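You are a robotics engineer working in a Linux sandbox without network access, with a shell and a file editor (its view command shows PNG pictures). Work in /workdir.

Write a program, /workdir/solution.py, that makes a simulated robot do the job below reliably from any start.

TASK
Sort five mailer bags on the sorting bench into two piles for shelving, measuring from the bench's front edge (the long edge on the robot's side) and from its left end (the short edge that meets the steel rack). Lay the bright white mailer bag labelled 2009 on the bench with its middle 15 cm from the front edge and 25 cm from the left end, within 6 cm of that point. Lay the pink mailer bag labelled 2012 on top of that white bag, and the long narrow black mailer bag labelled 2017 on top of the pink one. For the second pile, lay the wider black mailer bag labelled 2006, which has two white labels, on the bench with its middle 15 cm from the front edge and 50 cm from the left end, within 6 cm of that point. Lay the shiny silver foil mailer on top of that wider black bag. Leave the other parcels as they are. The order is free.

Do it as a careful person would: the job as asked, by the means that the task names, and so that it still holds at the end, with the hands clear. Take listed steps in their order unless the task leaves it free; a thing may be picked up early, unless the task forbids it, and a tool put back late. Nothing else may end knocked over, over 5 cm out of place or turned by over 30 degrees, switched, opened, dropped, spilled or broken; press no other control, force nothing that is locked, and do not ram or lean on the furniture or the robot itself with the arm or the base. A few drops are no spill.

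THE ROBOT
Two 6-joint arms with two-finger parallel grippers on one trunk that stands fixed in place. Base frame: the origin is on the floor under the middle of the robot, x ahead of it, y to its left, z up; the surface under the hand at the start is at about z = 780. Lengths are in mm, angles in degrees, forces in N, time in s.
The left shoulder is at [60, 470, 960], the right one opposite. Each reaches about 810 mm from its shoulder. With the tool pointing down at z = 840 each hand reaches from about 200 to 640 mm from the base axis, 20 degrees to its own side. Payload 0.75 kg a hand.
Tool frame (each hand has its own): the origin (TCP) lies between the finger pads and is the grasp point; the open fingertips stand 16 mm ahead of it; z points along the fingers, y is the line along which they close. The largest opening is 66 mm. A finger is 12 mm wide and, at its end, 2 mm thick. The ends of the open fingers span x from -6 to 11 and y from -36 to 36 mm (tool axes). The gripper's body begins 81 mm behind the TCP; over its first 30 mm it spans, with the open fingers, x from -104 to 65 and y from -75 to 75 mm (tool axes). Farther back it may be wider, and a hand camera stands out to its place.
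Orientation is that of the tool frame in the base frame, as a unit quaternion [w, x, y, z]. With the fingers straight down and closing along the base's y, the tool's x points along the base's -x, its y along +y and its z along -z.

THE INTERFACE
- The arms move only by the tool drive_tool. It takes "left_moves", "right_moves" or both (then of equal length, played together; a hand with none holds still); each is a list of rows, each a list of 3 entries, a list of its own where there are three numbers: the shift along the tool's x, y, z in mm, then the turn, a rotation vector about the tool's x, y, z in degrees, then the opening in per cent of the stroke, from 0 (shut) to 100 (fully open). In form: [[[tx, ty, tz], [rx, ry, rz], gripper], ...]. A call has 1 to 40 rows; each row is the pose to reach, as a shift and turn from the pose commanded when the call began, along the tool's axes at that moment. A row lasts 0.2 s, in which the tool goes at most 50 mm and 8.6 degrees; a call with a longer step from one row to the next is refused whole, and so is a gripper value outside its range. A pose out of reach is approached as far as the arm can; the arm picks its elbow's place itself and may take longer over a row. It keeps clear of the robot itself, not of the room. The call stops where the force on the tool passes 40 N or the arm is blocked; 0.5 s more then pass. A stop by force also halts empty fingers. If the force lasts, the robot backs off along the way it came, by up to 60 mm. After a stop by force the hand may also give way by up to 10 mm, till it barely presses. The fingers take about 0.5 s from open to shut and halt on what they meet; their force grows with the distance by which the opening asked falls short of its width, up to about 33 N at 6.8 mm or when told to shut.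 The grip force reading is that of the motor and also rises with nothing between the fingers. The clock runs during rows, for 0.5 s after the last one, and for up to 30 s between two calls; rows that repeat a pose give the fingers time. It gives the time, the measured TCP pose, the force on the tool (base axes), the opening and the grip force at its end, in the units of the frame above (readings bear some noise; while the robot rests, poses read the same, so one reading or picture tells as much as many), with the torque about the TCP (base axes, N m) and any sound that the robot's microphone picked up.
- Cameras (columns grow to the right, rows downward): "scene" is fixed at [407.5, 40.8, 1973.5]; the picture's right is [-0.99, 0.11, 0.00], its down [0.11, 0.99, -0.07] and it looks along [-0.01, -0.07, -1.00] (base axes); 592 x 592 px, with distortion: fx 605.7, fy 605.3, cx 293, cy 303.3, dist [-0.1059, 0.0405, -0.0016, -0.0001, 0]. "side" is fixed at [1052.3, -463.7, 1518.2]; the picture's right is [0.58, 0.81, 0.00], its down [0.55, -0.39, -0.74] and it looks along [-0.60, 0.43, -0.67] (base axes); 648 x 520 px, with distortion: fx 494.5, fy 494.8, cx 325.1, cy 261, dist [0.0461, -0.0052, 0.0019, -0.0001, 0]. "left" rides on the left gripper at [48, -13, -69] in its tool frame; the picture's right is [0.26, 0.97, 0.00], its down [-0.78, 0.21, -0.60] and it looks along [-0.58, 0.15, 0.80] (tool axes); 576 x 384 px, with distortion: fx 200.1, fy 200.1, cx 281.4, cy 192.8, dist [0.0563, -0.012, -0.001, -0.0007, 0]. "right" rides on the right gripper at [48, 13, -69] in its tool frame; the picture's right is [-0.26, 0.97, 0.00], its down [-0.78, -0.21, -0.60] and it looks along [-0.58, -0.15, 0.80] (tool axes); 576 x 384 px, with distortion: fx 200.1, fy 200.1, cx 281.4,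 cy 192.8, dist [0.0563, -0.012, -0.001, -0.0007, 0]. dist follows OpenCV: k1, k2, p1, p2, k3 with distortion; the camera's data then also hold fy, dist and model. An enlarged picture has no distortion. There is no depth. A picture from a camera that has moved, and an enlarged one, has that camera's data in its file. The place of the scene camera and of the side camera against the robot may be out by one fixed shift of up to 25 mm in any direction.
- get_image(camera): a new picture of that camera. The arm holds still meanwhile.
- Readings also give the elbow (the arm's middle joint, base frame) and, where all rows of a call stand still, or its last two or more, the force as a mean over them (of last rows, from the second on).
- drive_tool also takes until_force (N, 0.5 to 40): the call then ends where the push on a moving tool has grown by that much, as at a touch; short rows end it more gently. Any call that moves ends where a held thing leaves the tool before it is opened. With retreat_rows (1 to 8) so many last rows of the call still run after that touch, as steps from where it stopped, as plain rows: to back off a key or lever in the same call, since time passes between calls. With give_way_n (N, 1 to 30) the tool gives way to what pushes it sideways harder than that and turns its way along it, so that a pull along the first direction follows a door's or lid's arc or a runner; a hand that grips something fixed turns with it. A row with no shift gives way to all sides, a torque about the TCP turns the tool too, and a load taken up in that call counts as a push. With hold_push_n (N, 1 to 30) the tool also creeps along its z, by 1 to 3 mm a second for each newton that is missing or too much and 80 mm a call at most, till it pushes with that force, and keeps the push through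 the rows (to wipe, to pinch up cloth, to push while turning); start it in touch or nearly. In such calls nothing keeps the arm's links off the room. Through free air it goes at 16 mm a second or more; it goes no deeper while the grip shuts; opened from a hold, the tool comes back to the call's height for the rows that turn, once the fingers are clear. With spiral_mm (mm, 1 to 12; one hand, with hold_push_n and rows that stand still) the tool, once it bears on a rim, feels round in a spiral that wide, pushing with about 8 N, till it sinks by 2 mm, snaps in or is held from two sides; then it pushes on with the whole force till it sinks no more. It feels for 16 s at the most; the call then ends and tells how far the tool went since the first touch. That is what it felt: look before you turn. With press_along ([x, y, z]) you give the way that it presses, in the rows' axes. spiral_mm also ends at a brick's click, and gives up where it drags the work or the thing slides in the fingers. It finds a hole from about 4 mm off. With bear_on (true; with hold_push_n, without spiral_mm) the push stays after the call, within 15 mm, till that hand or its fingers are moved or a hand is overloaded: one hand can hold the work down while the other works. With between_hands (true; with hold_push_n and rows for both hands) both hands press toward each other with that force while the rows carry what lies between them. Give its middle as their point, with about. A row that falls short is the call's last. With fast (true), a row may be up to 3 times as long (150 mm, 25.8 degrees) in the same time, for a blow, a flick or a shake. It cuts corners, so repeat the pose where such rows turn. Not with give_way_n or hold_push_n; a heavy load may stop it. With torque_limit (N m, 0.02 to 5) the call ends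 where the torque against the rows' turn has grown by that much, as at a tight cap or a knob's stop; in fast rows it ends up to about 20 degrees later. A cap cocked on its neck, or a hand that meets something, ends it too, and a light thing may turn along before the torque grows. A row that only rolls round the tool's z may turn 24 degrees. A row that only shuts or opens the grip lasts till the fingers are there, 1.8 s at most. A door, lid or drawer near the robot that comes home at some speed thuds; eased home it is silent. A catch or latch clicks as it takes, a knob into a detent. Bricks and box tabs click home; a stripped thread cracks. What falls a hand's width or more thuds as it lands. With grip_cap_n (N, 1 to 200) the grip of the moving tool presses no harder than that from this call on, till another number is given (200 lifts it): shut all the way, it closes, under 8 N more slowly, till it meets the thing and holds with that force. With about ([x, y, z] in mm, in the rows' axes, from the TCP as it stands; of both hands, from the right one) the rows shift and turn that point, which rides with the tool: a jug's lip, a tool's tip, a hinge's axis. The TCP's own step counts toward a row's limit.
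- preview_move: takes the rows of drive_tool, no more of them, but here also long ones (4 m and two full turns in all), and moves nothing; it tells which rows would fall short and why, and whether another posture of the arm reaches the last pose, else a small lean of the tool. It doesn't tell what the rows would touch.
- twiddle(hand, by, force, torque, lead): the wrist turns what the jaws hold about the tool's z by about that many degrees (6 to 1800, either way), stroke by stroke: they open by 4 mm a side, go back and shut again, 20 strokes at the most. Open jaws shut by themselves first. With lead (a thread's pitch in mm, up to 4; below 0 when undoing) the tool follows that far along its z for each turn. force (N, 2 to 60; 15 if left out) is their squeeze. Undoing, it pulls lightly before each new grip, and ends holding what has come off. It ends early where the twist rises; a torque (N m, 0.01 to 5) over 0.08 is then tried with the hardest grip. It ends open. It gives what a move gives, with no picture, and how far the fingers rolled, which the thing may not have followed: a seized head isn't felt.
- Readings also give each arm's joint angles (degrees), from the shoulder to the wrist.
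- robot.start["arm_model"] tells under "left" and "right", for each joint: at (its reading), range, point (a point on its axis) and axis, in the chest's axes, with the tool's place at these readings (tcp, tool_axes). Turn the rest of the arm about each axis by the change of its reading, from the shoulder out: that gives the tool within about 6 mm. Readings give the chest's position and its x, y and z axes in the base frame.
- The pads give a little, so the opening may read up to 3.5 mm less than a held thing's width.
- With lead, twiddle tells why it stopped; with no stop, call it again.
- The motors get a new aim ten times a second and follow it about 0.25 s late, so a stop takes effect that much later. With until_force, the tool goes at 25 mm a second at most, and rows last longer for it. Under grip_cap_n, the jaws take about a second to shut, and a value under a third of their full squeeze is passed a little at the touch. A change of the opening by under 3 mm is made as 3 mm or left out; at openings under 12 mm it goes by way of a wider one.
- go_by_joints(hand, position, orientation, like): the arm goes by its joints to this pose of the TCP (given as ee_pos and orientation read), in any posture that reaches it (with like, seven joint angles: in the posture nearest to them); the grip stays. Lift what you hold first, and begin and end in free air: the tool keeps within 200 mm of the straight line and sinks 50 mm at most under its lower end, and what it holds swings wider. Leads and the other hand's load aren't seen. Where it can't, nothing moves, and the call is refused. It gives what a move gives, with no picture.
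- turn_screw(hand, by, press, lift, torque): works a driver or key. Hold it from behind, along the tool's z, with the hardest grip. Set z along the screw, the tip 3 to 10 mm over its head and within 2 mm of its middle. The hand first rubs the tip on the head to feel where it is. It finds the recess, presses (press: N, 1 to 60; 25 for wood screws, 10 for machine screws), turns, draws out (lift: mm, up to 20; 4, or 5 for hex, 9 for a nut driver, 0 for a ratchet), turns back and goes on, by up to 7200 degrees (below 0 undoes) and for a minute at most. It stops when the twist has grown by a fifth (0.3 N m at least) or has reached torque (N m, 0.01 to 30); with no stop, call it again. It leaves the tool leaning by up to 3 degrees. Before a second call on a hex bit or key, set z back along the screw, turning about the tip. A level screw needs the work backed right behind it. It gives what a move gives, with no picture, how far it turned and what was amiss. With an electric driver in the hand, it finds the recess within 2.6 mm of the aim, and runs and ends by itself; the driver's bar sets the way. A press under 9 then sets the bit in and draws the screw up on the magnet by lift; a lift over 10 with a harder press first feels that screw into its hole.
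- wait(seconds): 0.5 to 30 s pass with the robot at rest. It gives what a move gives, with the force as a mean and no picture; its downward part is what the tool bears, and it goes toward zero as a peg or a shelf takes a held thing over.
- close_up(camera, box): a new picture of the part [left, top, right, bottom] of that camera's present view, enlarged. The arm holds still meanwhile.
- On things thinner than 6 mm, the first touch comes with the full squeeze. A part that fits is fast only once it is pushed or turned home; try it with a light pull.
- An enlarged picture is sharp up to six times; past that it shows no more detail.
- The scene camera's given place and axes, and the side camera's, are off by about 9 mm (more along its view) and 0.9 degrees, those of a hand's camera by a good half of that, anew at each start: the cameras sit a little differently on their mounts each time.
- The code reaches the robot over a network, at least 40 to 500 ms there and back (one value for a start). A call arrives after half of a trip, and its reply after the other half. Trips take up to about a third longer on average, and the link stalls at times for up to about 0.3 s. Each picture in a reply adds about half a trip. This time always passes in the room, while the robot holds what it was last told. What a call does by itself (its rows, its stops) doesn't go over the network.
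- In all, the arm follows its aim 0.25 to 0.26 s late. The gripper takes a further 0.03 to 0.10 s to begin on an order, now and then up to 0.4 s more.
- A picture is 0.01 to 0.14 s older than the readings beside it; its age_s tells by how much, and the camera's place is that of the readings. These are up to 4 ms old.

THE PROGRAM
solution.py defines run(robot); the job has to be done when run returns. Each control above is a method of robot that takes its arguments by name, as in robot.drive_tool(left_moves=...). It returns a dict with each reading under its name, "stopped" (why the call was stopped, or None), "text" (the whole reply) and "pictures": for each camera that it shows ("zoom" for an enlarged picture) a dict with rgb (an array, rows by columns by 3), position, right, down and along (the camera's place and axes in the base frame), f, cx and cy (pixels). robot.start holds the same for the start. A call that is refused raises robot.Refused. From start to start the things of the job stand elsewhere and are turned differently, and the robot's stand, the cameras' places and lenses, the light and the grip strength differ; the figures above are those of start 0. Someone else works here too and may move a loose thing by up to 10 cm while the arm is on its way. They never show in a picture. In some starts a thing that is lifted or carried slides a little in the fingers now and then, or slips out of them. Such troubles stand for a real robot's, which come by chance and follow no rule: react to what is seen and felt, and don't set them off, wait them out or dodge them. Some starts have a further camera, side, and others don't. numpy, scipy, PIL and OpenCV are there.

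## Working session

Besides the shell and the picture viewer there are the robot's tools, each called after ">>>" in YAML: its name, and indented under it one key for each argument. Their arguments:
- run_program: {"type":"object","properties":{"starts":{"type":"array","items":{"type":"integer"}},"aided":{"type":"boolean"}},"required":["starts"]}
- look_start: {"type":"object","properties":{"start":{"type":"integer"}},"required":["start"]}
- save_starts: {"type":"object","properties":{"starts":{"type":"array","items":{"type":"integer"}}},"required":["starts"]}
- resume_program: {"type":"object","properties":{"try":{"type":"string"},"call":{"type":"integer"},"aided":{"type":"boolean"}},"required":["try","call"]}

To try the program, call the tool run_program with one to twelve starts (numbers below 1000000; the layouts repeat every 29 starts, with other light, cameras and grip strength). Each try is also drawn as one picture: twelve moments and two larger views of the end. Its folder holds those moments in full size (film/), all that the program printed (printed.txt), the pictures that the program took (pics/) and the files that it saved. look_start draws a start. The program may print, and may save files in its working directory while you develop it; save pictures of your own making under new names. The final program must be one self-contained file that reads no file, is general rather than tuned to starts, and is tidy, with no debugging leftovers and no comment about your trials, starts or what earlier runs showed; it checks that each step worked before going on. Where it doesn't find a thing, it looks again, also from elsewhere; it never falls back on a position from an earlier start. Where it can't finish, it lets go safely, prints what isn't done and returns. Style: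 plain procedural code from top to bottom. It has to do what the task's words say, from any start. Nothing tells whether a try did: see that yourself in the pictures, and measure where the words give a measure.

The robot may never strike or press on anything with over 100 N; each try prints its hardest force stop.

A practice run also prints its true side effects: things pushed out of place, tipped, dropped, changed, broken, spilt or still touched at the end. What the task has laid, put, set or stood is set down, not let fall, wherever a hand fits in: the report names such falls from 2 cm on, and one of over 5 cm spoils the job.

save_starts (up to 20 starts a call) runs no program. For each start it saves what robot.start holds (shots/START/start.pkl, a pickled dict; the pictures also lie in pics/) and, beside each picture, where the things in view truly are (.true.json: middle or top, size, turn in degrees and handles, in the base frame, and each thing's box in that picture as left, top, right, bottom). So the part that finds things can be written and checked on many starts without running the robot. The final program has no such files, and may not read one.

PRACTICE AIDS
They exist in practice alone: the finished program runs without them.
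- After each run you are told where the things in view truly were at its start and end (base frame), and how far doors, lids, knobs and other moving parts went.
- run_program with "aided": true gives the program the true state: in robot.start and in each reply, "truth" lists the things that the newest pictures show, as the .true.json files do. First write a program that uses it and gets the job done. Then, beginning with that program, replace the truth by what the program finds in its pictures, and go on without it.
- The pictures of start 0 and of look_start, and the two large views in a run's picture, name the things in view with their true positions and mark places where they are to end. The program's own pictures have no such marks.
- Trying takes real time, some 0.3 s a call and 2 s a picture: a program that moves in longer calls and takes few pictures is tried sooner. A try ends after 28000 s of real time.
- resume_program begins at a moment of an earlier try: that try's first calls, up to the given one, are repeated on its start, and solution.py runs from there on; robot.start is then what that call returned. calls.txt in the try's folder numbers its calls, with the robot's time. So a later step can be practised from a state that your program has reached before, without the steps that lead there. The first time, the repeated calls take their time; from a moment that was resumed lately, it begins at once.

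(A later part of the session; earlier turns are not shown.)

View /workdir/dev/m0.png

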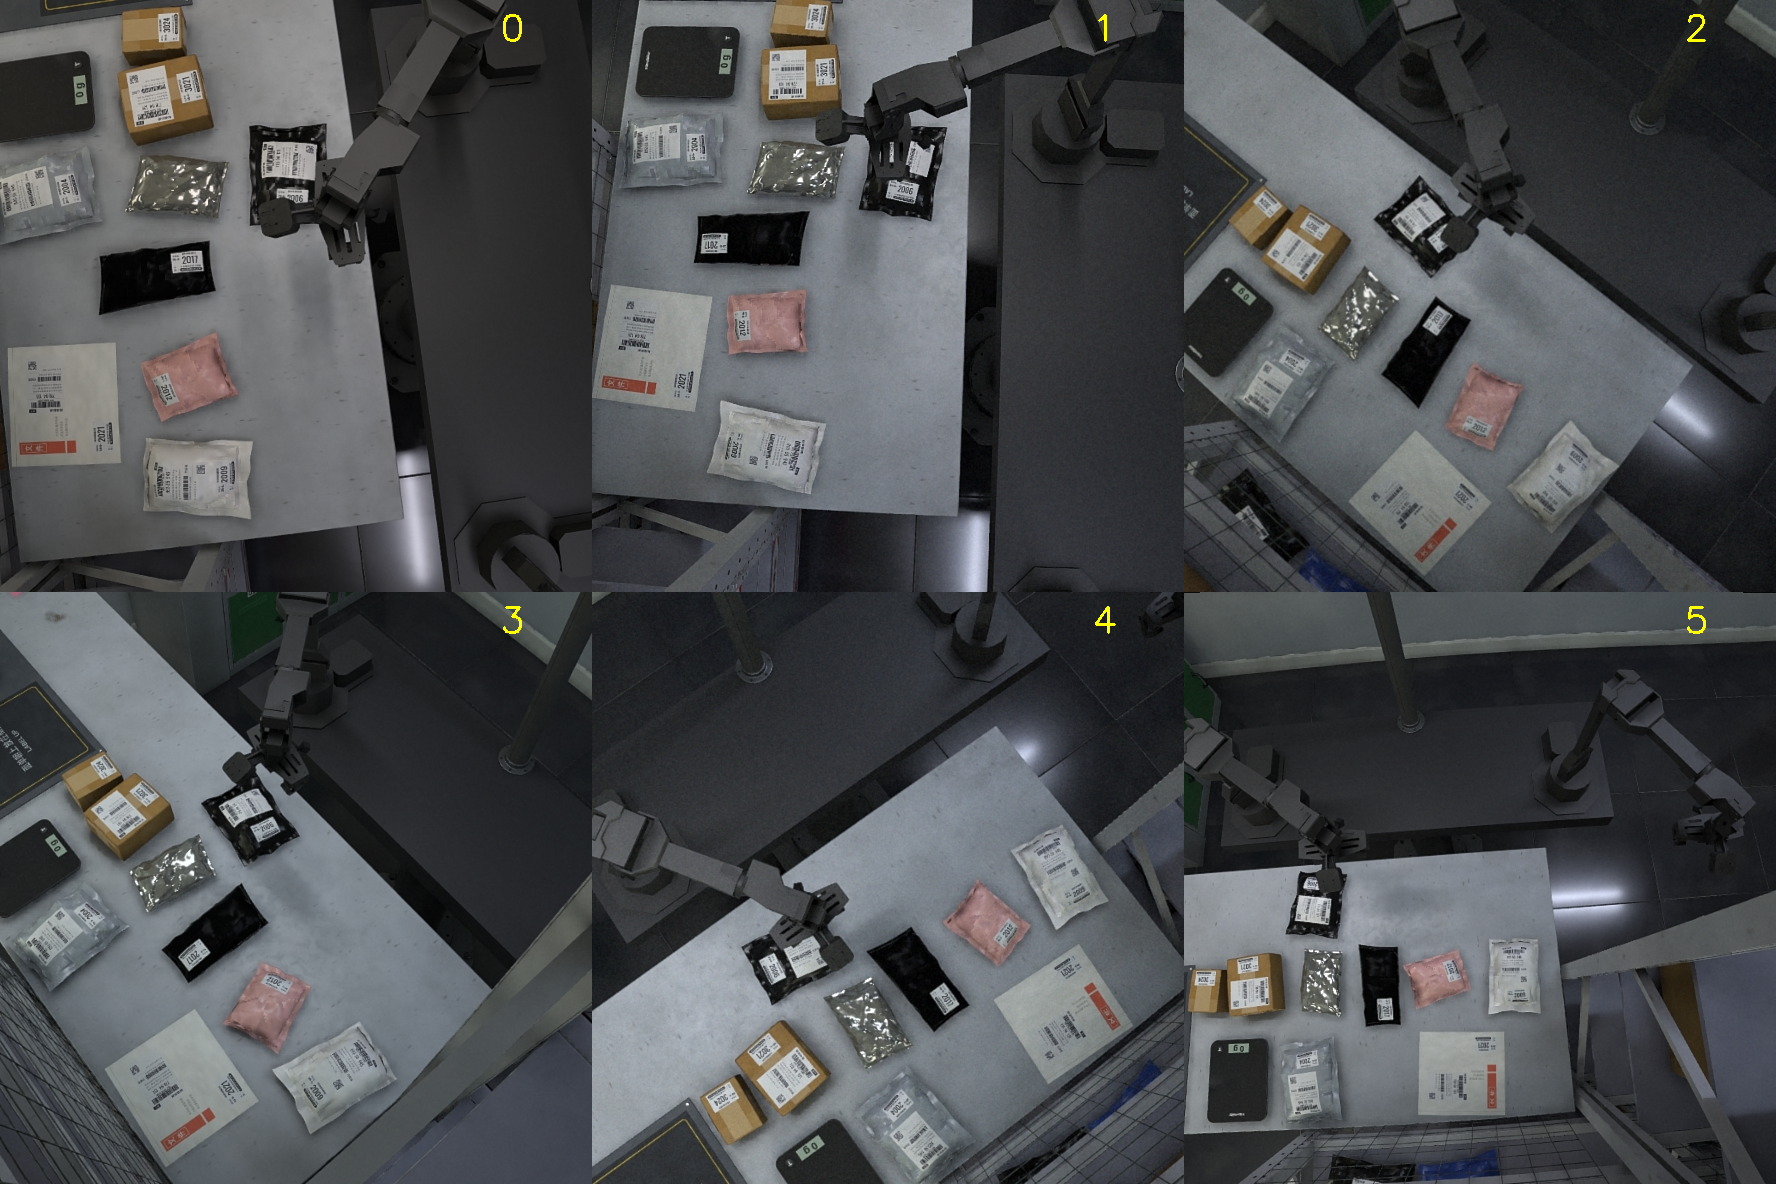

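View /workdir/dev/m1.png

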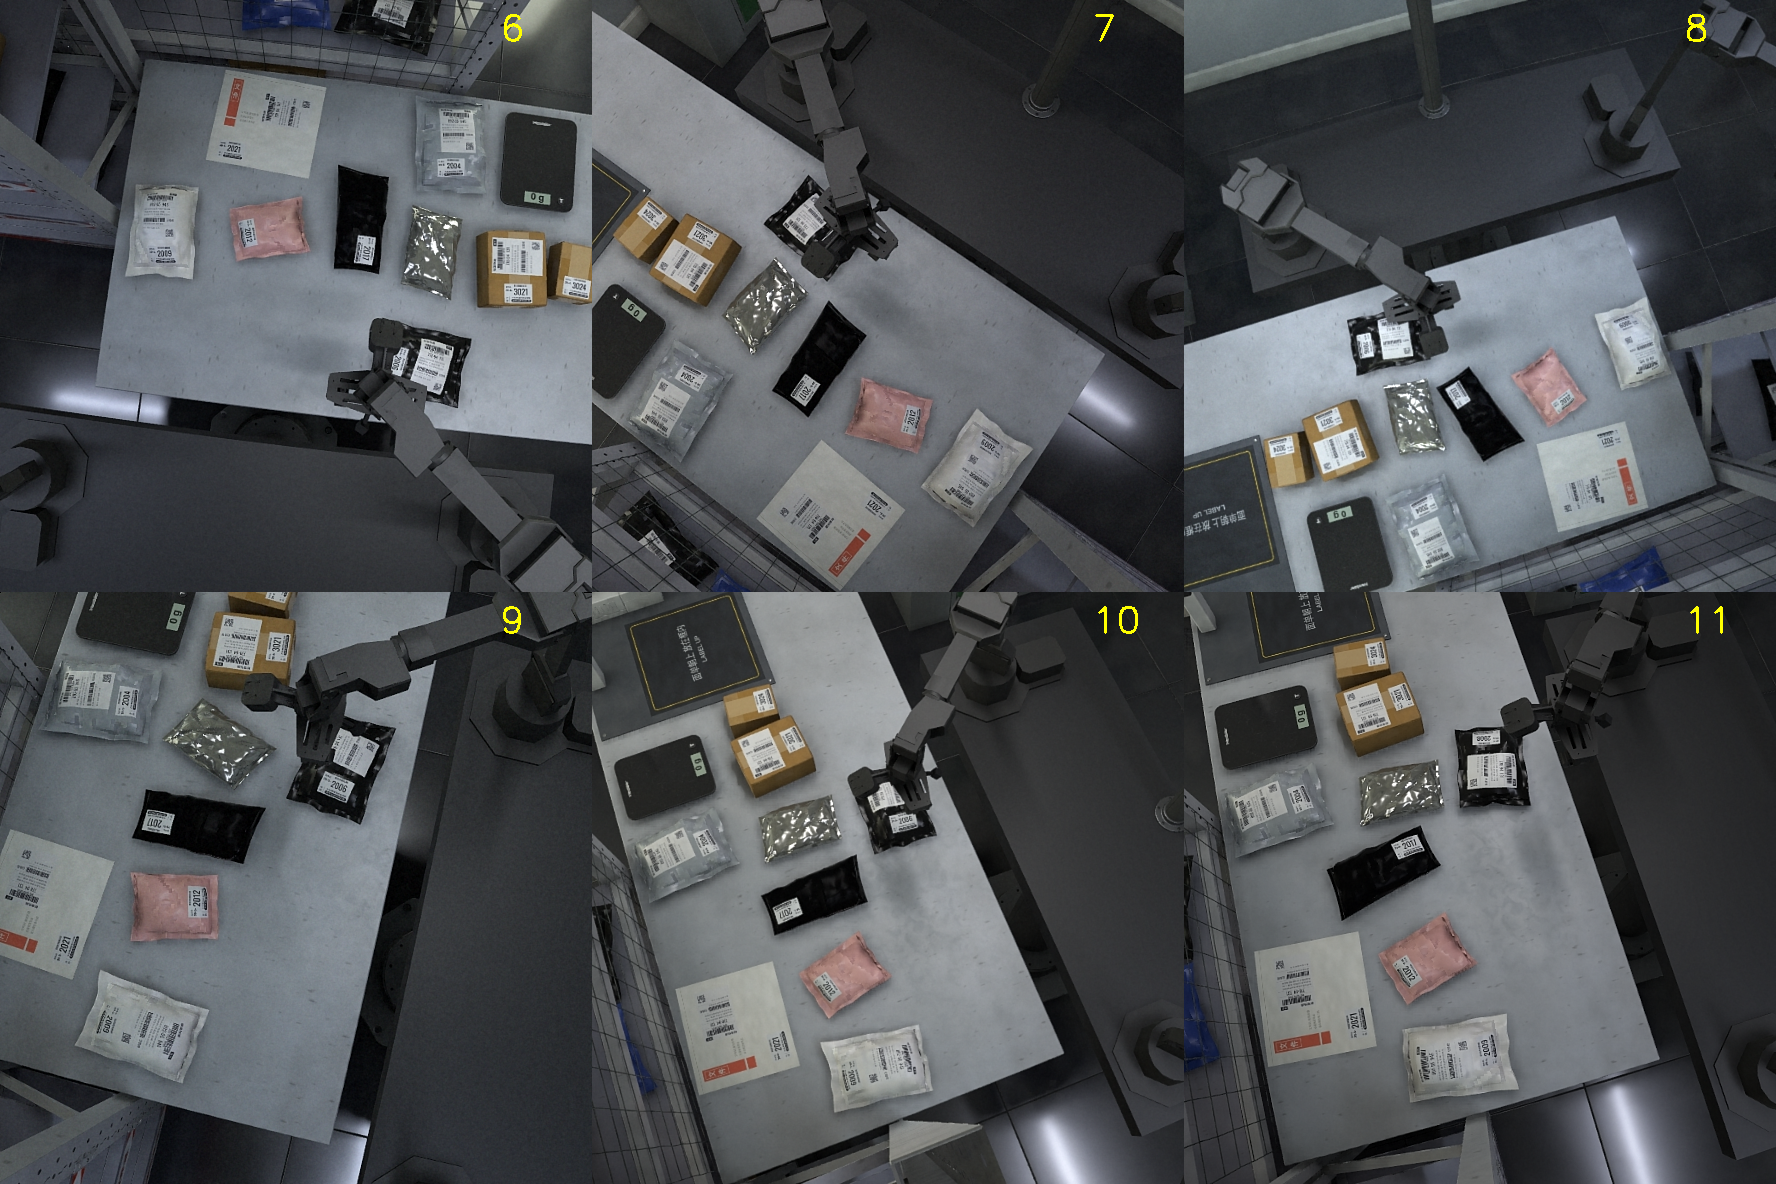

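View /workdir/dev/m2.png

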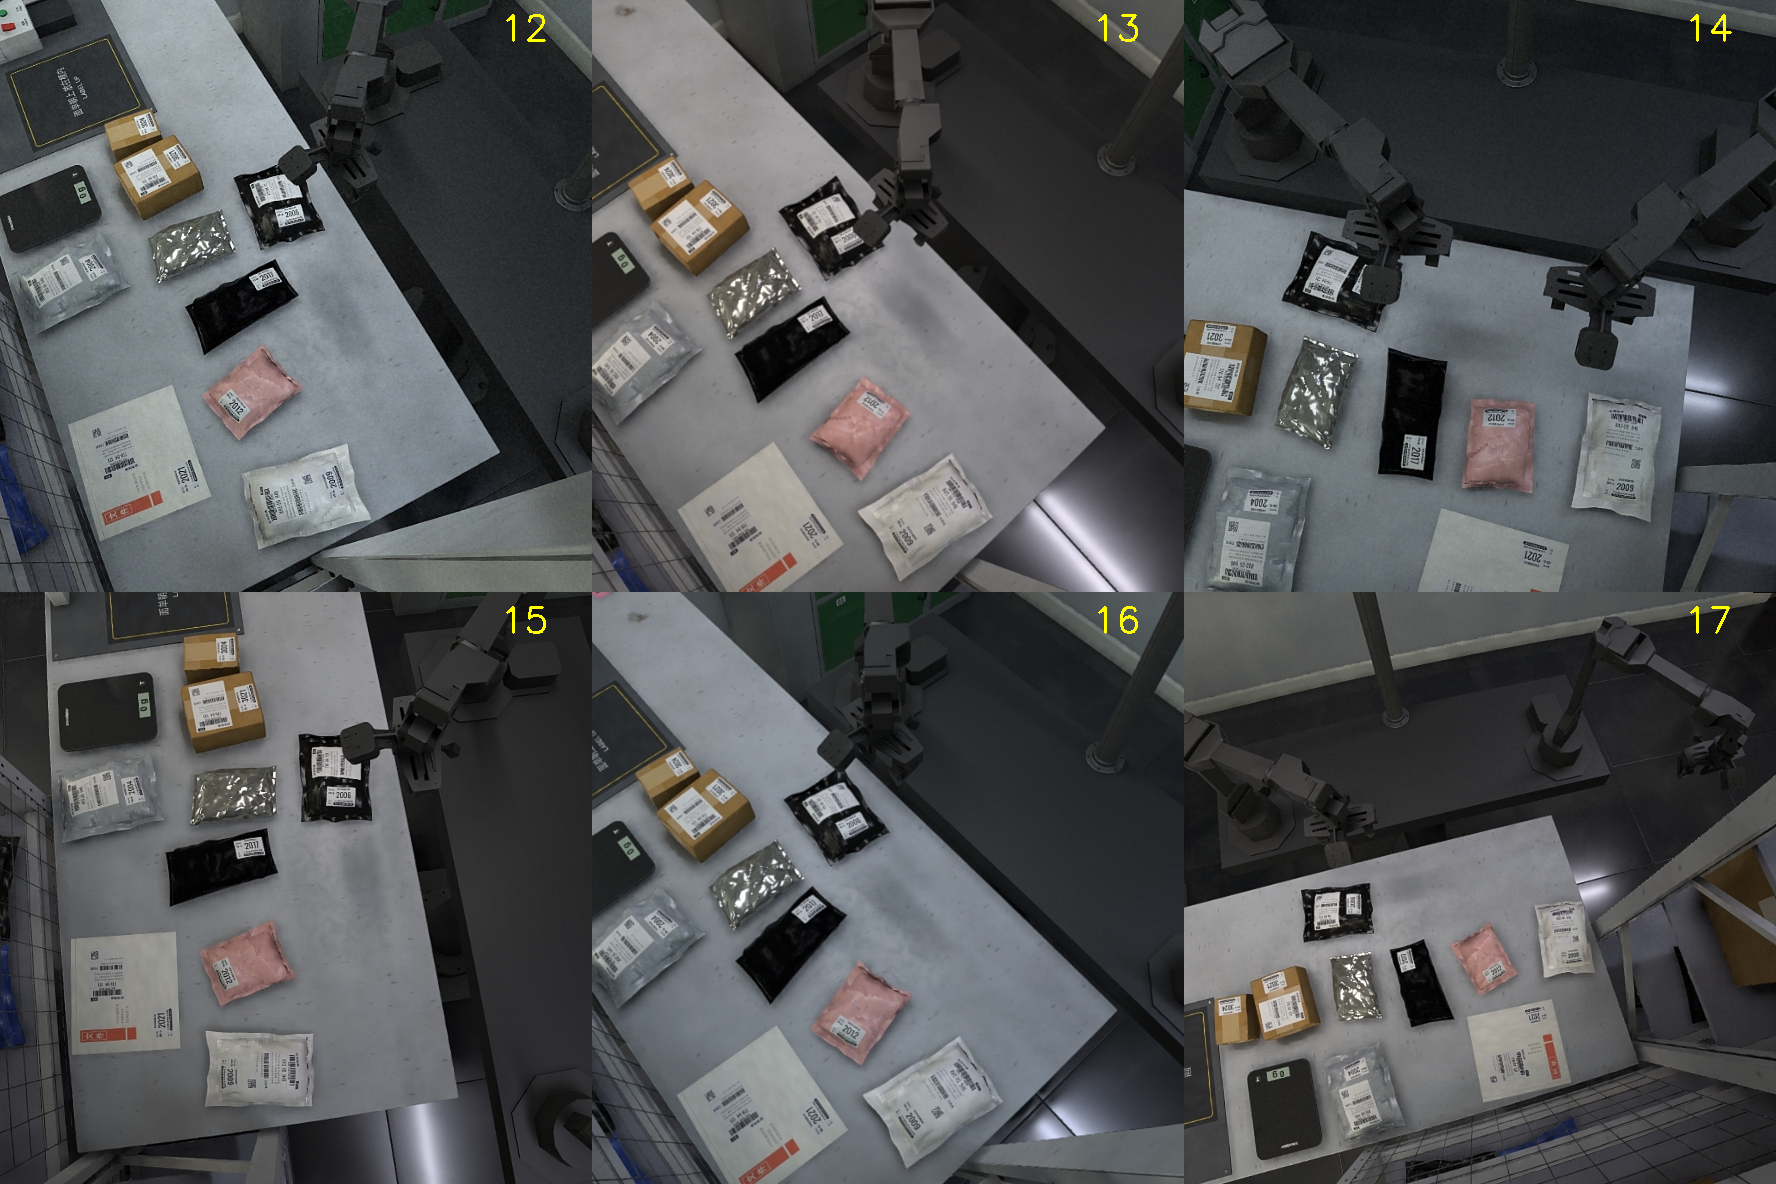

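>>> save_starts:
  starts: [20,21,22,23,24,25,26,27,28,29,30,31,32,33,34,35,36,37,38,39]

```text
shots/20: start.pkl, pics/000_scene.true.json, pics/000_right.true.json, pics/000_left.true.json, pics/000_side.true.json
shots/21: start.pkl, pics/000_scene.true.json, pics/000_right.true.json, pics/000_left.true.json, pics/000_side.true.json
shots/22: start.pkl, pics/000_scene.true.json, pics/000_right.true.json, pics/000_left.true.json, pics/000_side.true.json
shots/23: start.pkl, pics/000_scene.true.json, pics/000_right.true.json, pics/000_left.true.json, pics/000_side.true.json
shots/24: start.pkl, pics/000_scene.true.json, pics/000_right.true.json, pics/000_left.true.json, pics/000_side.true.json
shots/25: start.pkl, pics/000_scene.true.json, pics/000_right.true.json, pics/000_left.true.json, pics/000_side.true.json
shots/26: start.pkl, pics/000_scene.true.json, pics/000_right.true.json, pics/000_left.true.json, pics/000_side.true.json
shots/27: start.pkl, pics/000_scene.true.json, pics/000_right.true.json, pics/000_left.true.json, pics/000_side.true.json
shots/28: start.pkl, pics/000_scene.true.json, pics/000_right.true.json, pics/000_left.true.json, pics/000_side.true.json
shots/29: start.pkl, pics/000_scene.true.json, pics/000_right.true.json, pics/000_left.true.json, pics/000_side.true.json
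shots/30: start.pkl, pics/000_scene.true.json, pics/000_right.true.json, pics/000_left.true.json, pics/000_side.true.json
shots/31: start.pkl, pics/000_scene.true.json, pics/000_right.true.json, pics/000_left.true.json, pics/000_side.true.json
shots/32: start.pkl, pics/000_scene.true.json, pics/000_right.true.json, pics/000_left.true.json, pics/000_side.true.json
shots/33: start.pkl, pics/000_scene.true.json, pics/000_right.true.json, pics/000_left.true.json, pics/000_side.true.json
shots/34: start.pkl, pics/000_scene.true.json, pics/000_right.true.json, pics/000_left.true.json, pics/000_side.true.json
shots/35: start.pkl, pics/000_scene.true.json, pics/000_right.true.json, pics/000_left.true.json, pics/000_side.true.json
shots/36: start.pkl, pics/000_scene.true.json, pics/000_right.true.json, pics/000_left.true.json, pics/000_side.true.json
shots/37: start.pkl, pics/000_scene.true.json, pics/000_right.true.json, pics/000_left.true.json, pics/000_side.true.json
shots/38: start.pkl, pics/000_scene.true.json, pics/000_right.true.json, pics/000_left.true.json, pics/000_side.true.json
shots/39: start.pkl, pics/000_scene.true.json, pics/000_right.true.json, pics/000_left.true.json, pics/000_side.true.json
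```

```bash
cd /workdir; cat > solution.py <<'EOF'
import numpy as np
def run(robot):
    print(robot.start.get('truth'))
    r=robot.close_up(camera='side', box=[110,260,270,390]); print(r['text'])
    r=robot.close_up(camera='side', box=[180,330,330,470])
    r=robot.close_up(camera='side', box=[280,310,440,450])
    r=robot.close_up(camera='side', box=[350,250,490,370])
    r=robot.close_up(camera='side', box=[420,220,560,330])
    r=robot.close_up(camera='scene', box=[100,320,300,530])
    r=robot.close_up(camera='scene', box=[90,110,340,330])
    print({k:(v if k!='rgb' else v.shape) for k,v in r['pictures']['zoom'].items()})
    r=robot.drive_tool(right_moves=[[[0,0,20],[0,0,0],100],[[0,0,40],[0,0,0],100]])
    print(r['text']); print(r.keys(), r['pictures'].keys())
    r=robot.preview_move(right_moves=[[[-400,200,100],[0,0,0],100]])
    print(r)
    r=robot.wait(seconds=1); print(r['text'])
EOF
```

```text
(no output)
```

>>> run_program:
  starts: [0]
  aided: true

```text
start 0: the program ran to its end; ended at 4 s after 10 calls; force stops 0; side effects: none; picture: runs/003_start0/film.png
truly, at the start (base frame, mm): mailer bag middle [625.0, 263.0, 807.0], turned 90.0 degrees; sorting bench front top [365.0, -450.0, 780.0], turned -90.0 degrees; mailer bag middle [618.0, 68.0, 800.0], turned -90.0 degrees; mailer bag middle [665.0, -131.0, 805.0], turned -179.0 degrees; mailer bag middle [379.0, -301.0, 803.0], turned 0.0 degrees; foil mailer middle [599.0, -306.0, 799.0], turned -10.0 degrees; parcel box middle [740.0, 680.0, 1179.0], turned -92.0 degrees
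truly, at the end (base frame, mm): mailer bag middle [625.0, 263.0, 807.0], turned 90.0 degrees; sorting bench front top [365.0, -450.0, 780.0], turned -90.0 degrees; mailer bag middle [618.0, 68.0, 800.0], turned -90.0 degrees; mailer bag middle [665.0, -131.0, 805.0], turned -179.0 degrees; mailer bag middle [379.0, -301.0, 803.0], turned 0.0 degrees; foil mailer middle [599.0, -306.0, 799.0], turned -10.0 degrees; parcel box middle [740.0, 680.0, 1179.0], turned -92.0 degrees
time', 'left_ee_pos', 'left_orientation', 'left_contact_force', 'left_torque', 'left_opening', 'left_grip_force', 'left_joint angles', 'left_elbow', 'right_ee_pos', 'right_orientation', 'right_contact_force', 'right_torque', 'right_opening', 'right_grip_force', 'right_joint angles', 'right_elbow', "right joints allow a turn about the tool's z of", 'chest position', 'chest axes', 'truth', 'pictures']) dict_keys([])
{'stopped': None, 'text': 'right hand would fall short: row 1 (row 1: the arm is stretched; short by 288.0 mm and 0.0 degrees; no clear posture reaches the last pose from here)', 'right hand would fall short': 'row 1 (row 1: the arm is stretched; short by 288.0 mm and 0.0 degrees; no clear posture reaches the last pose from here)', 'truth': [{'name': 'mailer bag', 'centre': [625.0, 263.0, 807.0], 'size': [174.0, 230.0, 53.0], 'yaw': 90.0, 'tilt': 0, 'foot_top_z': [780.0, 834.0]}, {'name': 'sorting bench front', 'top': [365.0, -450.0, 780.0], 'size': [1640.0, 230.0], 'yaw': -90.0}, {'name': 'mailer bag', 'centre': [618.0, 68.0, 800.0], 'size': [160.0, 187.0, 40.0], 'yaw': -90.0, 'tilt': 0, 'foot_top_z': [780.0, 820.0]}, {'name': 'mailer bag', 'centre': [665.0, -131.0, 805.0], 'size': [235.0, 117.0, 50.0], 'yaw': -179.0, 'tilt': 0, 'foot_top_z': [780.0, 830.0]}, {'name': 'mailer bag', 'centre':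 [379.0, -301.0, 803.0], 'size': [176.0, 217.0, 46.0], 'yaw': 0.0, 'tilt': 0, 'foot_top_z': [780.0, 826.0]}, {'name': 'foil mailer', 'centre': [599.0, -306.0, 799.0], 'size': [200.0, 120.0, 37.0], 'yaw': -10.0, 'tilt': 0, 'foot_top_z': [780.0, 817.0]}, {'name': 'parcel box', 'centre': [740.0, 680.0, 1179.0], 'size': [270.0, 240.0, 200.0], 'yaw': -92.0, 'tilt': 0, 'foot_top_z': [1079.0, 1279.0]}], 'pictures': {}}
time: 3.5
left_ee_pos: [342.8, 701.5, 1076.8]
left_orientation: [-0.015, 0.0, 1.0, -0.011]
left_contact_force: [4.2, 3.5, 4.6]
left_mean force: [4.88, 4.07, 4.68]
left_torque: [-0.19, 0.21, 0.02]
left_opening: 65.9
left_grip_force: 0.0
left_joint angles: [-39.3, 2.7, 0.0, 83.6, 0.0, 95.9, -39.3]
left_elbow: [116.9, 517.0, 1256.9]
right_ee_pos: [322.3, -146.5, 999.5]
right_orientation: [0.0, -0.001, 1.0, 0.001]
right_contact_force: [2.6, 1.4, 6.1]
right_mean force: [2.47, 2.82, 7.11]
right_torque: [-0.36, 0.15, 0.05]
right_opening: 65.9
right_grip_force: 0.0
right_joint angles: [50.9, 11.7, 0.0, 86.4, 0.1, 81.8, 50.8]
right_elbow: [134.9, -376.9, 1242.0]
chest position: [0.1, -0.0, 960.0]
chest axes: [[1.0, 0.0, 0.0], [0.0, 1.0, 0.0], [0.0, 0.0, 1.0]]
```

```bash
cd /workdir; ls runs/003_start0 runs/003_start0/*/; cat runs/003_start0/calls.txt; cat runs/003_start0/printed.txt | cut -c1-700; python3 -c "
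import cv2,glob,numpy as np
fs=sorted(glob.glob('runs/003_start0/pics/*zoom*.png'))
ims=[cv2.imread(f) for f in fs]
print([i.shape for i in ims])
ims=[cv2.resize(i,(600,520)) for i in ims[:6]]
cv2.imwrite('dev/z.png',np.vstack([np.hstack(ims[:3]),np.hstack(ims[3:])]))
"
```

```text
runs/003_start0:
calls.txt
film
film.png
pics
printed.txt
solution.py

runs/003_start0/film/:
00_0s.png
01_0s.png
02_0s.png
03_0s.png
04_0s.png
05_0s.png
06_4s.png
07_4s.png
08_4s.png
09_4s.png
10_4s.png
11_4s.png

runs/003_start0/pics/:
000_left.json
000_left.png
000_right.json
000_right.png
000_scene.json
000_scene.png
000_side.json
000_side.png
001_zoom.json
001_zoom.png
002_zoom.json
002_zoom.png
003_zoom.json
003_zoom.png
004_zoom.json
004_zoom.png
005_zoom.json
005_zoom.png
006_zoom.json
006_zoom.png
007_zoom.json
007_zoom.png
1 0.1 s close_up
2 0.2 s close_up
3 0.3 s close_up
4 0.5 s close_up
5 0.6 s close_up
6 0.7 s close_up
7 0.8 s close_up
8 1.9 s drive_tool
9 1.9 s preview_move
10 3.5 s wait
[{'name': 'mailer bag', 'centre': [625.0, 263.0, 807.0], 'size': [174.0, 230.0, 53.0], 'yaw': 90.0, 'tilt': 0, 'foot_top_z': [780.0, 834.0]}, {'name': 'sorting bench front', 'top': [365.0, -450.0, 780.0], 'size': [1640.0, 230.0], 'yaw': -90.0}, {'name': 'mailer bag', 'centre': [618.0, 68.0, 800.0], 'size': [160.0, 187.0, 40.0], 'yaw': -90.0, 'tilt': 0, 'foot_top_z': [780.0, 820.0]}, {'name': 'mailer bag', 'centre': [665.0, -131.0, 805.0], 'size': [235.0, 117.0, 50.0], 'yaw': -179.0, 'tilt': 0, 'foot_top_z': [780.0, 830.0]}, {'name': 'mailer bag', 'centre': [379.0, -301.0, 803.0], 'size': [176.0, 217.0, 46.0], 'yaw': 0.0, 'tilt': 0, 'foot_top_z': [780.0, 826.0]}, {'name': 'foil mailer', 'cent
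4.02 times; it has an f, cx and cy of its own
{'position': array([ 407.5,   40.8, 1973.5]), 'right': array([-0.9934,  0.1147,  0.    ]), 'down': array([ 0.1144,  0.9912, -0.0673]), 'along': array([-0.0077, -0.0668, -0.9977]), 'f': 1407.8, 'cx': 481.5, 'cy': 493.6, 'age_s': 0.031, 'rgb': (592, 592, 3)}
time: 1.9
left_ee_pos: [342.8, 701.6, 1077.0]
left_orientation: [-0.015, 0.0, 1.0, -0.011]
left_contact_force: [5.5, 4.4, 5.7]
left_torque: [-0.21, 0.26, -0.01]
left_opening: 65.9
left_grip_force: 0.0
left_joint angles: [-39.3, 2.7, 0.0, 83.5, 0.0, 95.9, -39.3]
left_elbow: [116.9, 517.0, 1256.9]
right_ee_pos: [322.6, -146.1, 1000.9]
right_orientation: [0.001, -0.001, 1.0, 0.002]
right_contact_force: [3.2, 2.1, 7.7]
right_torque: [-0.34, 0.17, -0.02]
right_opening: 65.9
right_grip_force: 0.0
right_joint angles: [50.9, 11.7, 0.0, 86.2, 0.1, 82.0, 50.8]
right_elbow: [134.9, -376.9, 1242.0]
right joints allow a turn about the tool's z of: [120.0, -220.0]
chest position: [0.1, -0.0, 960.0]
chest axes: [[1.0, 0.0, 0.0], [0.0, 1.0, 0.0], [0.0, 0.0, 1.0]]
dict_keys(['stopped', 'text', 'time', 'left_ee_pos', 'left_orientation', 'left_contact_force', 'left_torque', 'left_opening', 'left_grip_force', 'left_joint angles', 'left_elbow', 'right_ee_pos', 'right_orientation', 'right_contact_force', 'right_torque', 'right_opening', 'right_grip_force', 'right_joint angles', 'right_elbow', "right joints allow a turn about the tool's z of", 'chest position', 'chest axes', 'truth', 'pictures']) dict_keys([])
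{'stopped': None, 'text': 'right hand would fall short: row 1 (row 1: the arm is stretched; short by 288.0 mm and 0.0 degrees; no clear posture reaches the last pose from here)', 'right hand would fall short': 'row 1 (row 1: the arm is stretched; short by 288.0 mm and 0.0 degrees; no clear posture reaches the last pose from here)', 'truth': [{'name': 'mailer bag', 'centre': [625.0, 263.0, 807.0], 'size': [174.0, 230.0, 53.0], 'yaw': 90.0, 'tilt': 0, 'foot_top_z': [780.0, 834.0]}, {'name': 'sorting bench front', 'top': [365.0, -450.0, 780.0], 'size': [1640.0, 230.0], 'yaw': -90.0}, {'name': 'mailer bag', 'centre': [618.0, 68.0, 800.0], 'size': [160.0, 187.0, 40.0], 'yaw': -90.0, 'tilt': 0, 'f
time: 3.5
left_ee_pos: [342.8, 701.5, 1076.8]
left_orientation: [-0.015, 0.0, 1.0, -0.011]
left_contact_force: [4.2, 3.5, 4.6]
left_mean force: [4.88, 4.07, 4.68]
left_torque: [-0.19, 0.21, 0.02]
left_opening: 65.9
left_grip_force: 0.0
left_joint angles: [-39.3, 2.7, 0.0, 83.6, 0.0, 95.9, -39.3]
left_elbow: [116.9, 517.0, 1256.9]
right_ee_pos: [322.3, -146.5, 999.5]
right_orientation: [0.0, -0.001, 1.0, 0.001]
right_contact_force: [2.6, 1.4, 6.1]
right_mean force: [2.47, 2.82, 7.11]
right_torque: [-0.36, 0.15, 0.05]
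right_opening: 65.9
right_grip_force: 0.0
right_joint angles: [50.9, 11.7, 0.0, 86.4, 0.1, 81.8, 50.8]
right_elbow: [134.9, -376.9, 1242.0]
chest position: [0.1, -0.0, 960.0]
chest axes: [[1.0, 0.0, 0.0], [0.0, 1.0, 0.0], [0.0, 0.0, 1.0]]
[(520, 648, 3), (520, 648, 3), (520, 648, 3), (520, 648, 3), (520, 648, 3), (592, 592, 3), (592, 592, 3)]
```

View /workdir/dev/z.png

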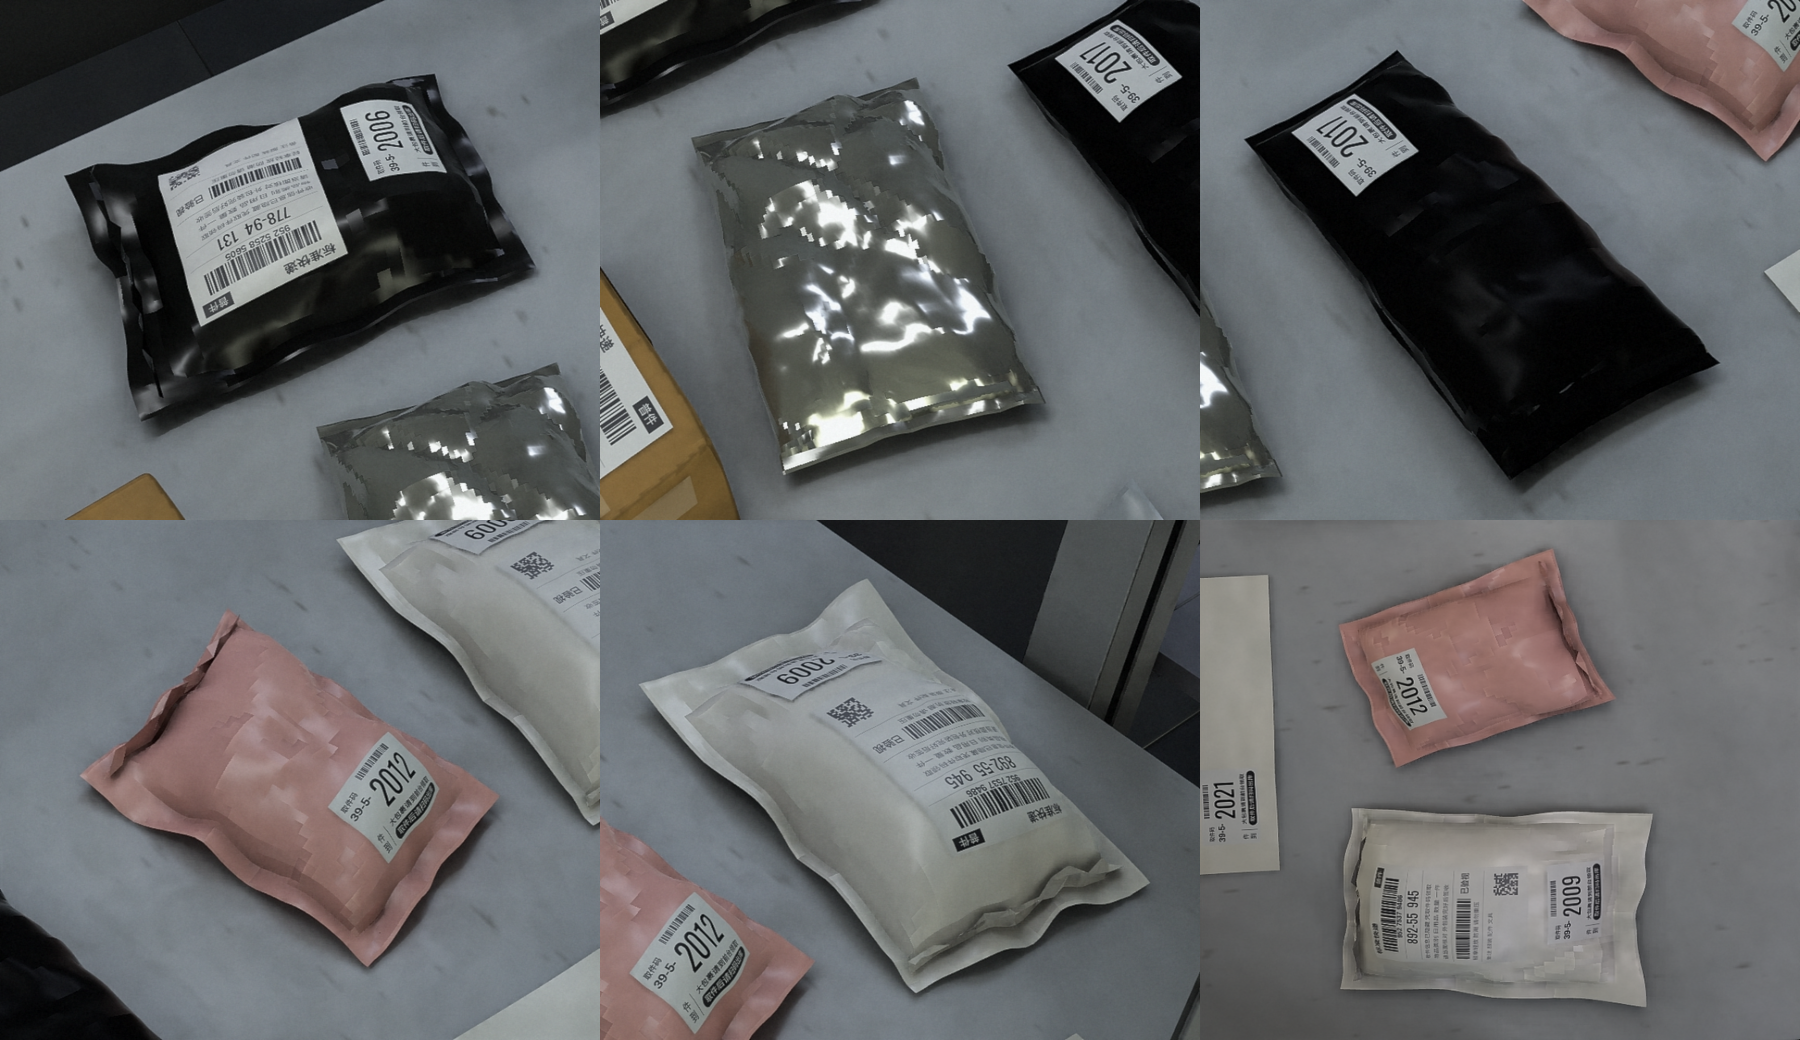

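View /workdir/runs/003_start0/film.png

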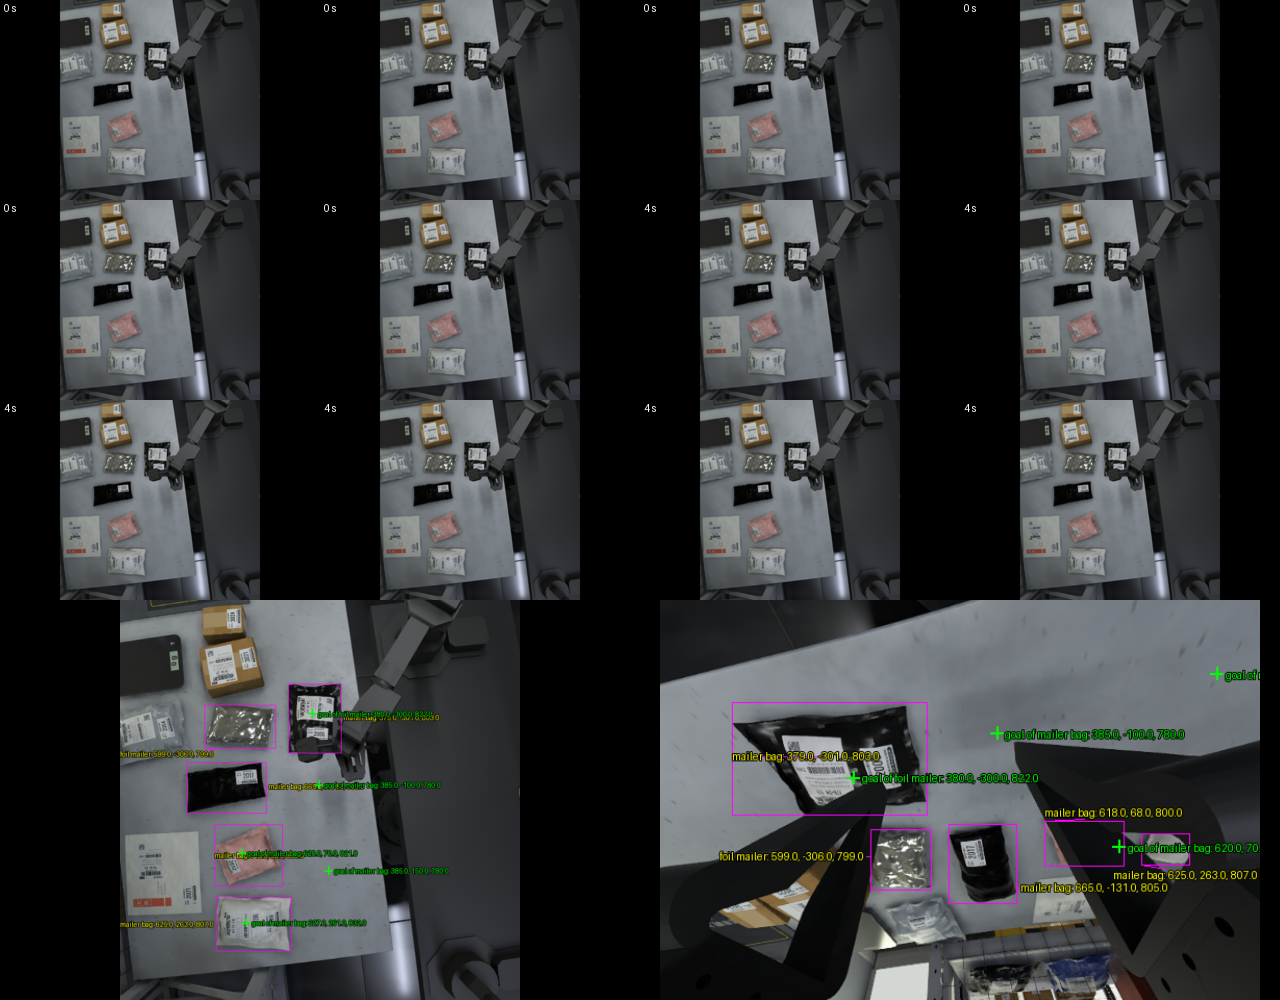

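```bash
cd /workdir; cat > dev/lib.py <<'EOF'
import numpy as np, cv2
from scipy.spatial.transform import Rotation as Rot
np.set_printoptions(precision=1, suppress=True, linewidth=200)
S={}
def q2R(q): return Rot.from_quat([q[1],q[2],q[3],q[0]]).as_matrix()
def R2q(R):
    q=Rot.from_matrix(R).as_quat(); return [float(q[3]),float(q[0]),float(q[1]),float(q[2])]
def rot(axis,deg):
    a=np.array(axis,float); return Rot.from_rotvec(a/np.linalg.norm(a)*np.radians(deg)).as_matrix()
DOWN=np.array([[-1.,0,0],[0,1,0],[0,0,-1]])
def orient(yaw,lean=0,roll=0):
    # fingers lean forward along heading yaw; roll about tool z
    return rot([0,0,1],yaw)@rot([0,1,0],-lean)@DOWN@rot([0,0,1],roll)
def init(robot):
    S['robot']=robot; S['r']=robot.start
    for h in('left','right'):
        S[h]=dict(p=np.array(robot.start[h+'_ee_pos'],float),R=q2R(robot.start[h+'_orientation']),g=100)
def meas(h): return np.array(S['r'][h+'_ee_pos'],float),q2R(S['r'][h+'_orientation'])
def show(h,tag=''):
    r=S['r'];p,R=meas(h)
    e=np.degrees(Rot.from_matrix(R@S[h]['R'].T).as_rotvec())
    print(f"{tag:10s} t={r['time']} {h} cmd{S[h]['p']} p{p} d{p-S[h]['p']} dR{e} F{np.array(r[h+'_contact_force'])} op {r[h+'_opening']} gf {r[h+'_grip_force']} j{np.array(r[h+'_joint angles'])} stop={r['stopped']}")
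    extra=[l for l in r['text'].split('\n') if not any(l.startswith(k) for k in('time','left_','right_','chest','right joints','left joints'))]
    if extra: print('     ',extra)
def rows_to(h,p,R,g,n):
    c=S[h]; d=c['R'].T@(p-c['p']); w=np.degrees(Rot.from_matrix(c['R'].T@R).as_rotvec())
    return [[list(map(float,d*(i+1)/n)),list(map(float,w*(i+1)/n)),float(g)] for i in range(n)]
def nrows(h,p,R,step,astep):
    c=S[h]; return int(max(1,np.ceil(np.linalg.norm(p-c['p'])/step),np.ceil(np.degrees(Rot.from_matrix(c['R'].T@R).magnitude())/astep)))
def move(h,p=None,R=None,g=None,step=35,astep=7,hold=0,tag='',**kw):
    c=S[h]; p=c['p'] if p is None else np.array(p,float); R=c['R'] if R is None else R; g=c['g'] if g is None else g
    n=min(40-hold,nrows(h,p,R,step,astep))
    rows=rows_to(h,p,R,g,n); rows+=[rows[-1]]*hold
    r=S['robot'].drive_tool(**{h+'_moves':rows},**kw); S['r']=r
    c.update(p=p,R=R,g=g)
    show(h,tag)
    if r['stopped'] or kw.get('hold_push_n'):
        c['p'],c['R']=meas(h)
    return r
def move2(pl,Rl,gl,pr,Rr,gr,step=35,astep=7,hold=0,tag='',**kw):
    pl=np.array(pl,float);pr=np.array(pr,float)
    n=min(40-hold,max(nrows('left',pl,Rl,step,astep),nrows('right',pr,Rr,step,astep)))
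    a=rows_to('left',pl,Rl,gl,n);b=rows_to('right',pr,Rr,gr,n);a+=[a[-1]]*hold;b+=[b[-1]]*hold
    r=S['robot'].drive_tool(left_moves=a,right_moves=b,**kw);S['r']=r
    S['left'].update(p=pl,R=Rl,g=gl);S['right'].update(p=pr,R=Rr,g=gr)
    show('left',tag);show('right',tag)
    if r['stopped']:
        for h in('left','right'): S[h]['p'],S[h]['R']=meas(h)
    return r
def goj(h,p,R,tag='',**kw):
    r=S['robot'].go_by_joints(hand=h,position=list(map(float,p)),orientation=R2q(R),**kw);S['r']=r
    S[h].update(p=np.array(p,float),R=R); show(h,tag); return r
def proj(c,P):
    d=np.array(P,float)-c['position']; x=d@c['right']/(d@c['along']); y=d@c['down']/(d@c['along'])
    if 'dist' in c:
        k1,k2,p1,p2,k3=c['dist'];r2=x*x+y*y;k=1+k1*r2+k2*r2*r2+k3*r2**3
        x,y=x*k+2*p1*x*y+p2*(r2+2*x*x),y*k+p1*(r2+2*y*y)+2*p2*x*y
    return np.stack([c['f']*x+c['cx'],c.get('fy',c['f'])*y+c['cy']],-1)
def zoom(cam,P,half=170):
    c=S['robot'].start['pictures'][cam]; u=proj(c,P); s=half*c['f']/np.linalg.norm(np.array(P)-c['position'])
    H,W=c['rgb'].shape[:2]
    b=[int(max(0,u[0]-s)),int(max(0,u[1]-s*H/W)),int(min(W,u[0]+s)),int(min(H,u[1]+s*H/W))]
    r=S['robot'].close_up(camera=cam,box=b); S['z']=r; return r
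def pic(cam):
    r=S['robot'].get_image(camera=cam); S['z']=r; return r
NAMES={(174,230):'white',(160,187):'pink',(235,117):'long',(176,217):'wide',(200,120):'foil'}
def truth(r=None):
    r=r or S['robot'].get_image(camera='scene'); o={}
    for t in r['truth']:
        if 'mailer' in t['name']:
            o[NAMES.get(tuple(int(v) for v in t['size'][:2]),str(t['size']))]=t
    return o
def tshow(name,r=None):
    T=truth(r)
    if name in T: t=T[name]; print('   TRUE',name,t['centre'],'yaw',t['yaw'],'tilt',t['tilt'],t['foot_top_z']); return t
    print('   TRUE ?',T)
EOF
cat > dev/mk.sh <<'EOF'
#!/bin/bash
cat /workdir/dev/lib.py "$1" > /workdir/solution.py
EOF
chmod +x dev/mk.sh
cat > dev/sheet.py <<'EOF'
import sys,glob,cv2,numpy as np,os
d=sys.argv[1]; cols=int(sys.argv[2]) if len(sys.argv)>2 else 4; w=int(sys.argv[3]) if len(sys.argv)>3 else 440
pat=sys.argv[4] if len(sys.argv)>4 else ''
fs=[f for f in sorted(glob.glob(d+'/pics/*.png')) if not os.path.basename(f).startswith('000') and pat in f]
if len(sys.argv)>5: fs=fs[int(sys.argv[5]):int(sys.argv[6])]
h=int(w*0.8); ims=[]
for f in fs:
    im=cv2.imread(f); s=min(w/im.shape[1],h/im.shape[0]); im=cv2.resize(im,None,fx=s,fy=s,interpolation=cv2.INTER_AREA)
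    im=(255*(im/255.)**0.7).astype(np.uint8)
    o=np.zeros((h,w,3),np.uint8); o[:im.shape[0],:im.shape[1]]=im[:h,:w]; cv2.putText(o,os.path.basename(f)[:-4],(4,16),0,0.55,(0,255,255),1); ims.append(o)
while len(ims)%cols: ims.append(np.zeros((h,w,3),np.uint8))
cv2.imwrite('/workdir/dev/sheet.png',np.vstack([np.hstack(ims[i:i+cols]) for i in range(0,len(ims),cols)]))
EOF
cat > dev/e1.py <<'EOF'
def run(robot):
    init(robot); h='right'
    c=np.array([379,-301,803.])
    R=orient(0)
    goj(h,[379,-301,920],R,'above')
    move(h,[379,-301,860],R,100,tag='near')
    zoom('side',c); pic('right')
    move(h,[379,-301,790],R,100,step=5,until_force=12,tag='touch')
    tshow('wide',zoom('side',c)); pic('right')
    p=S[h]['p']
    move(h,p+[0,0,-10],R,100,step=5,tag='press')
    tshow('wide',zoom('side',c)); pic('right')
    move(h,None,None,0,hold=4,tag='shut')
    tshow('wide',zoom('side',c)); pic('right')
    move(h,[379,-301,900],R,0,step=10,tag='lift')
    tshow('wide',zoom('side',c)); pic('right')
EOF
dev/mk.sh dev/e1.py
```

```text
(no output)
```

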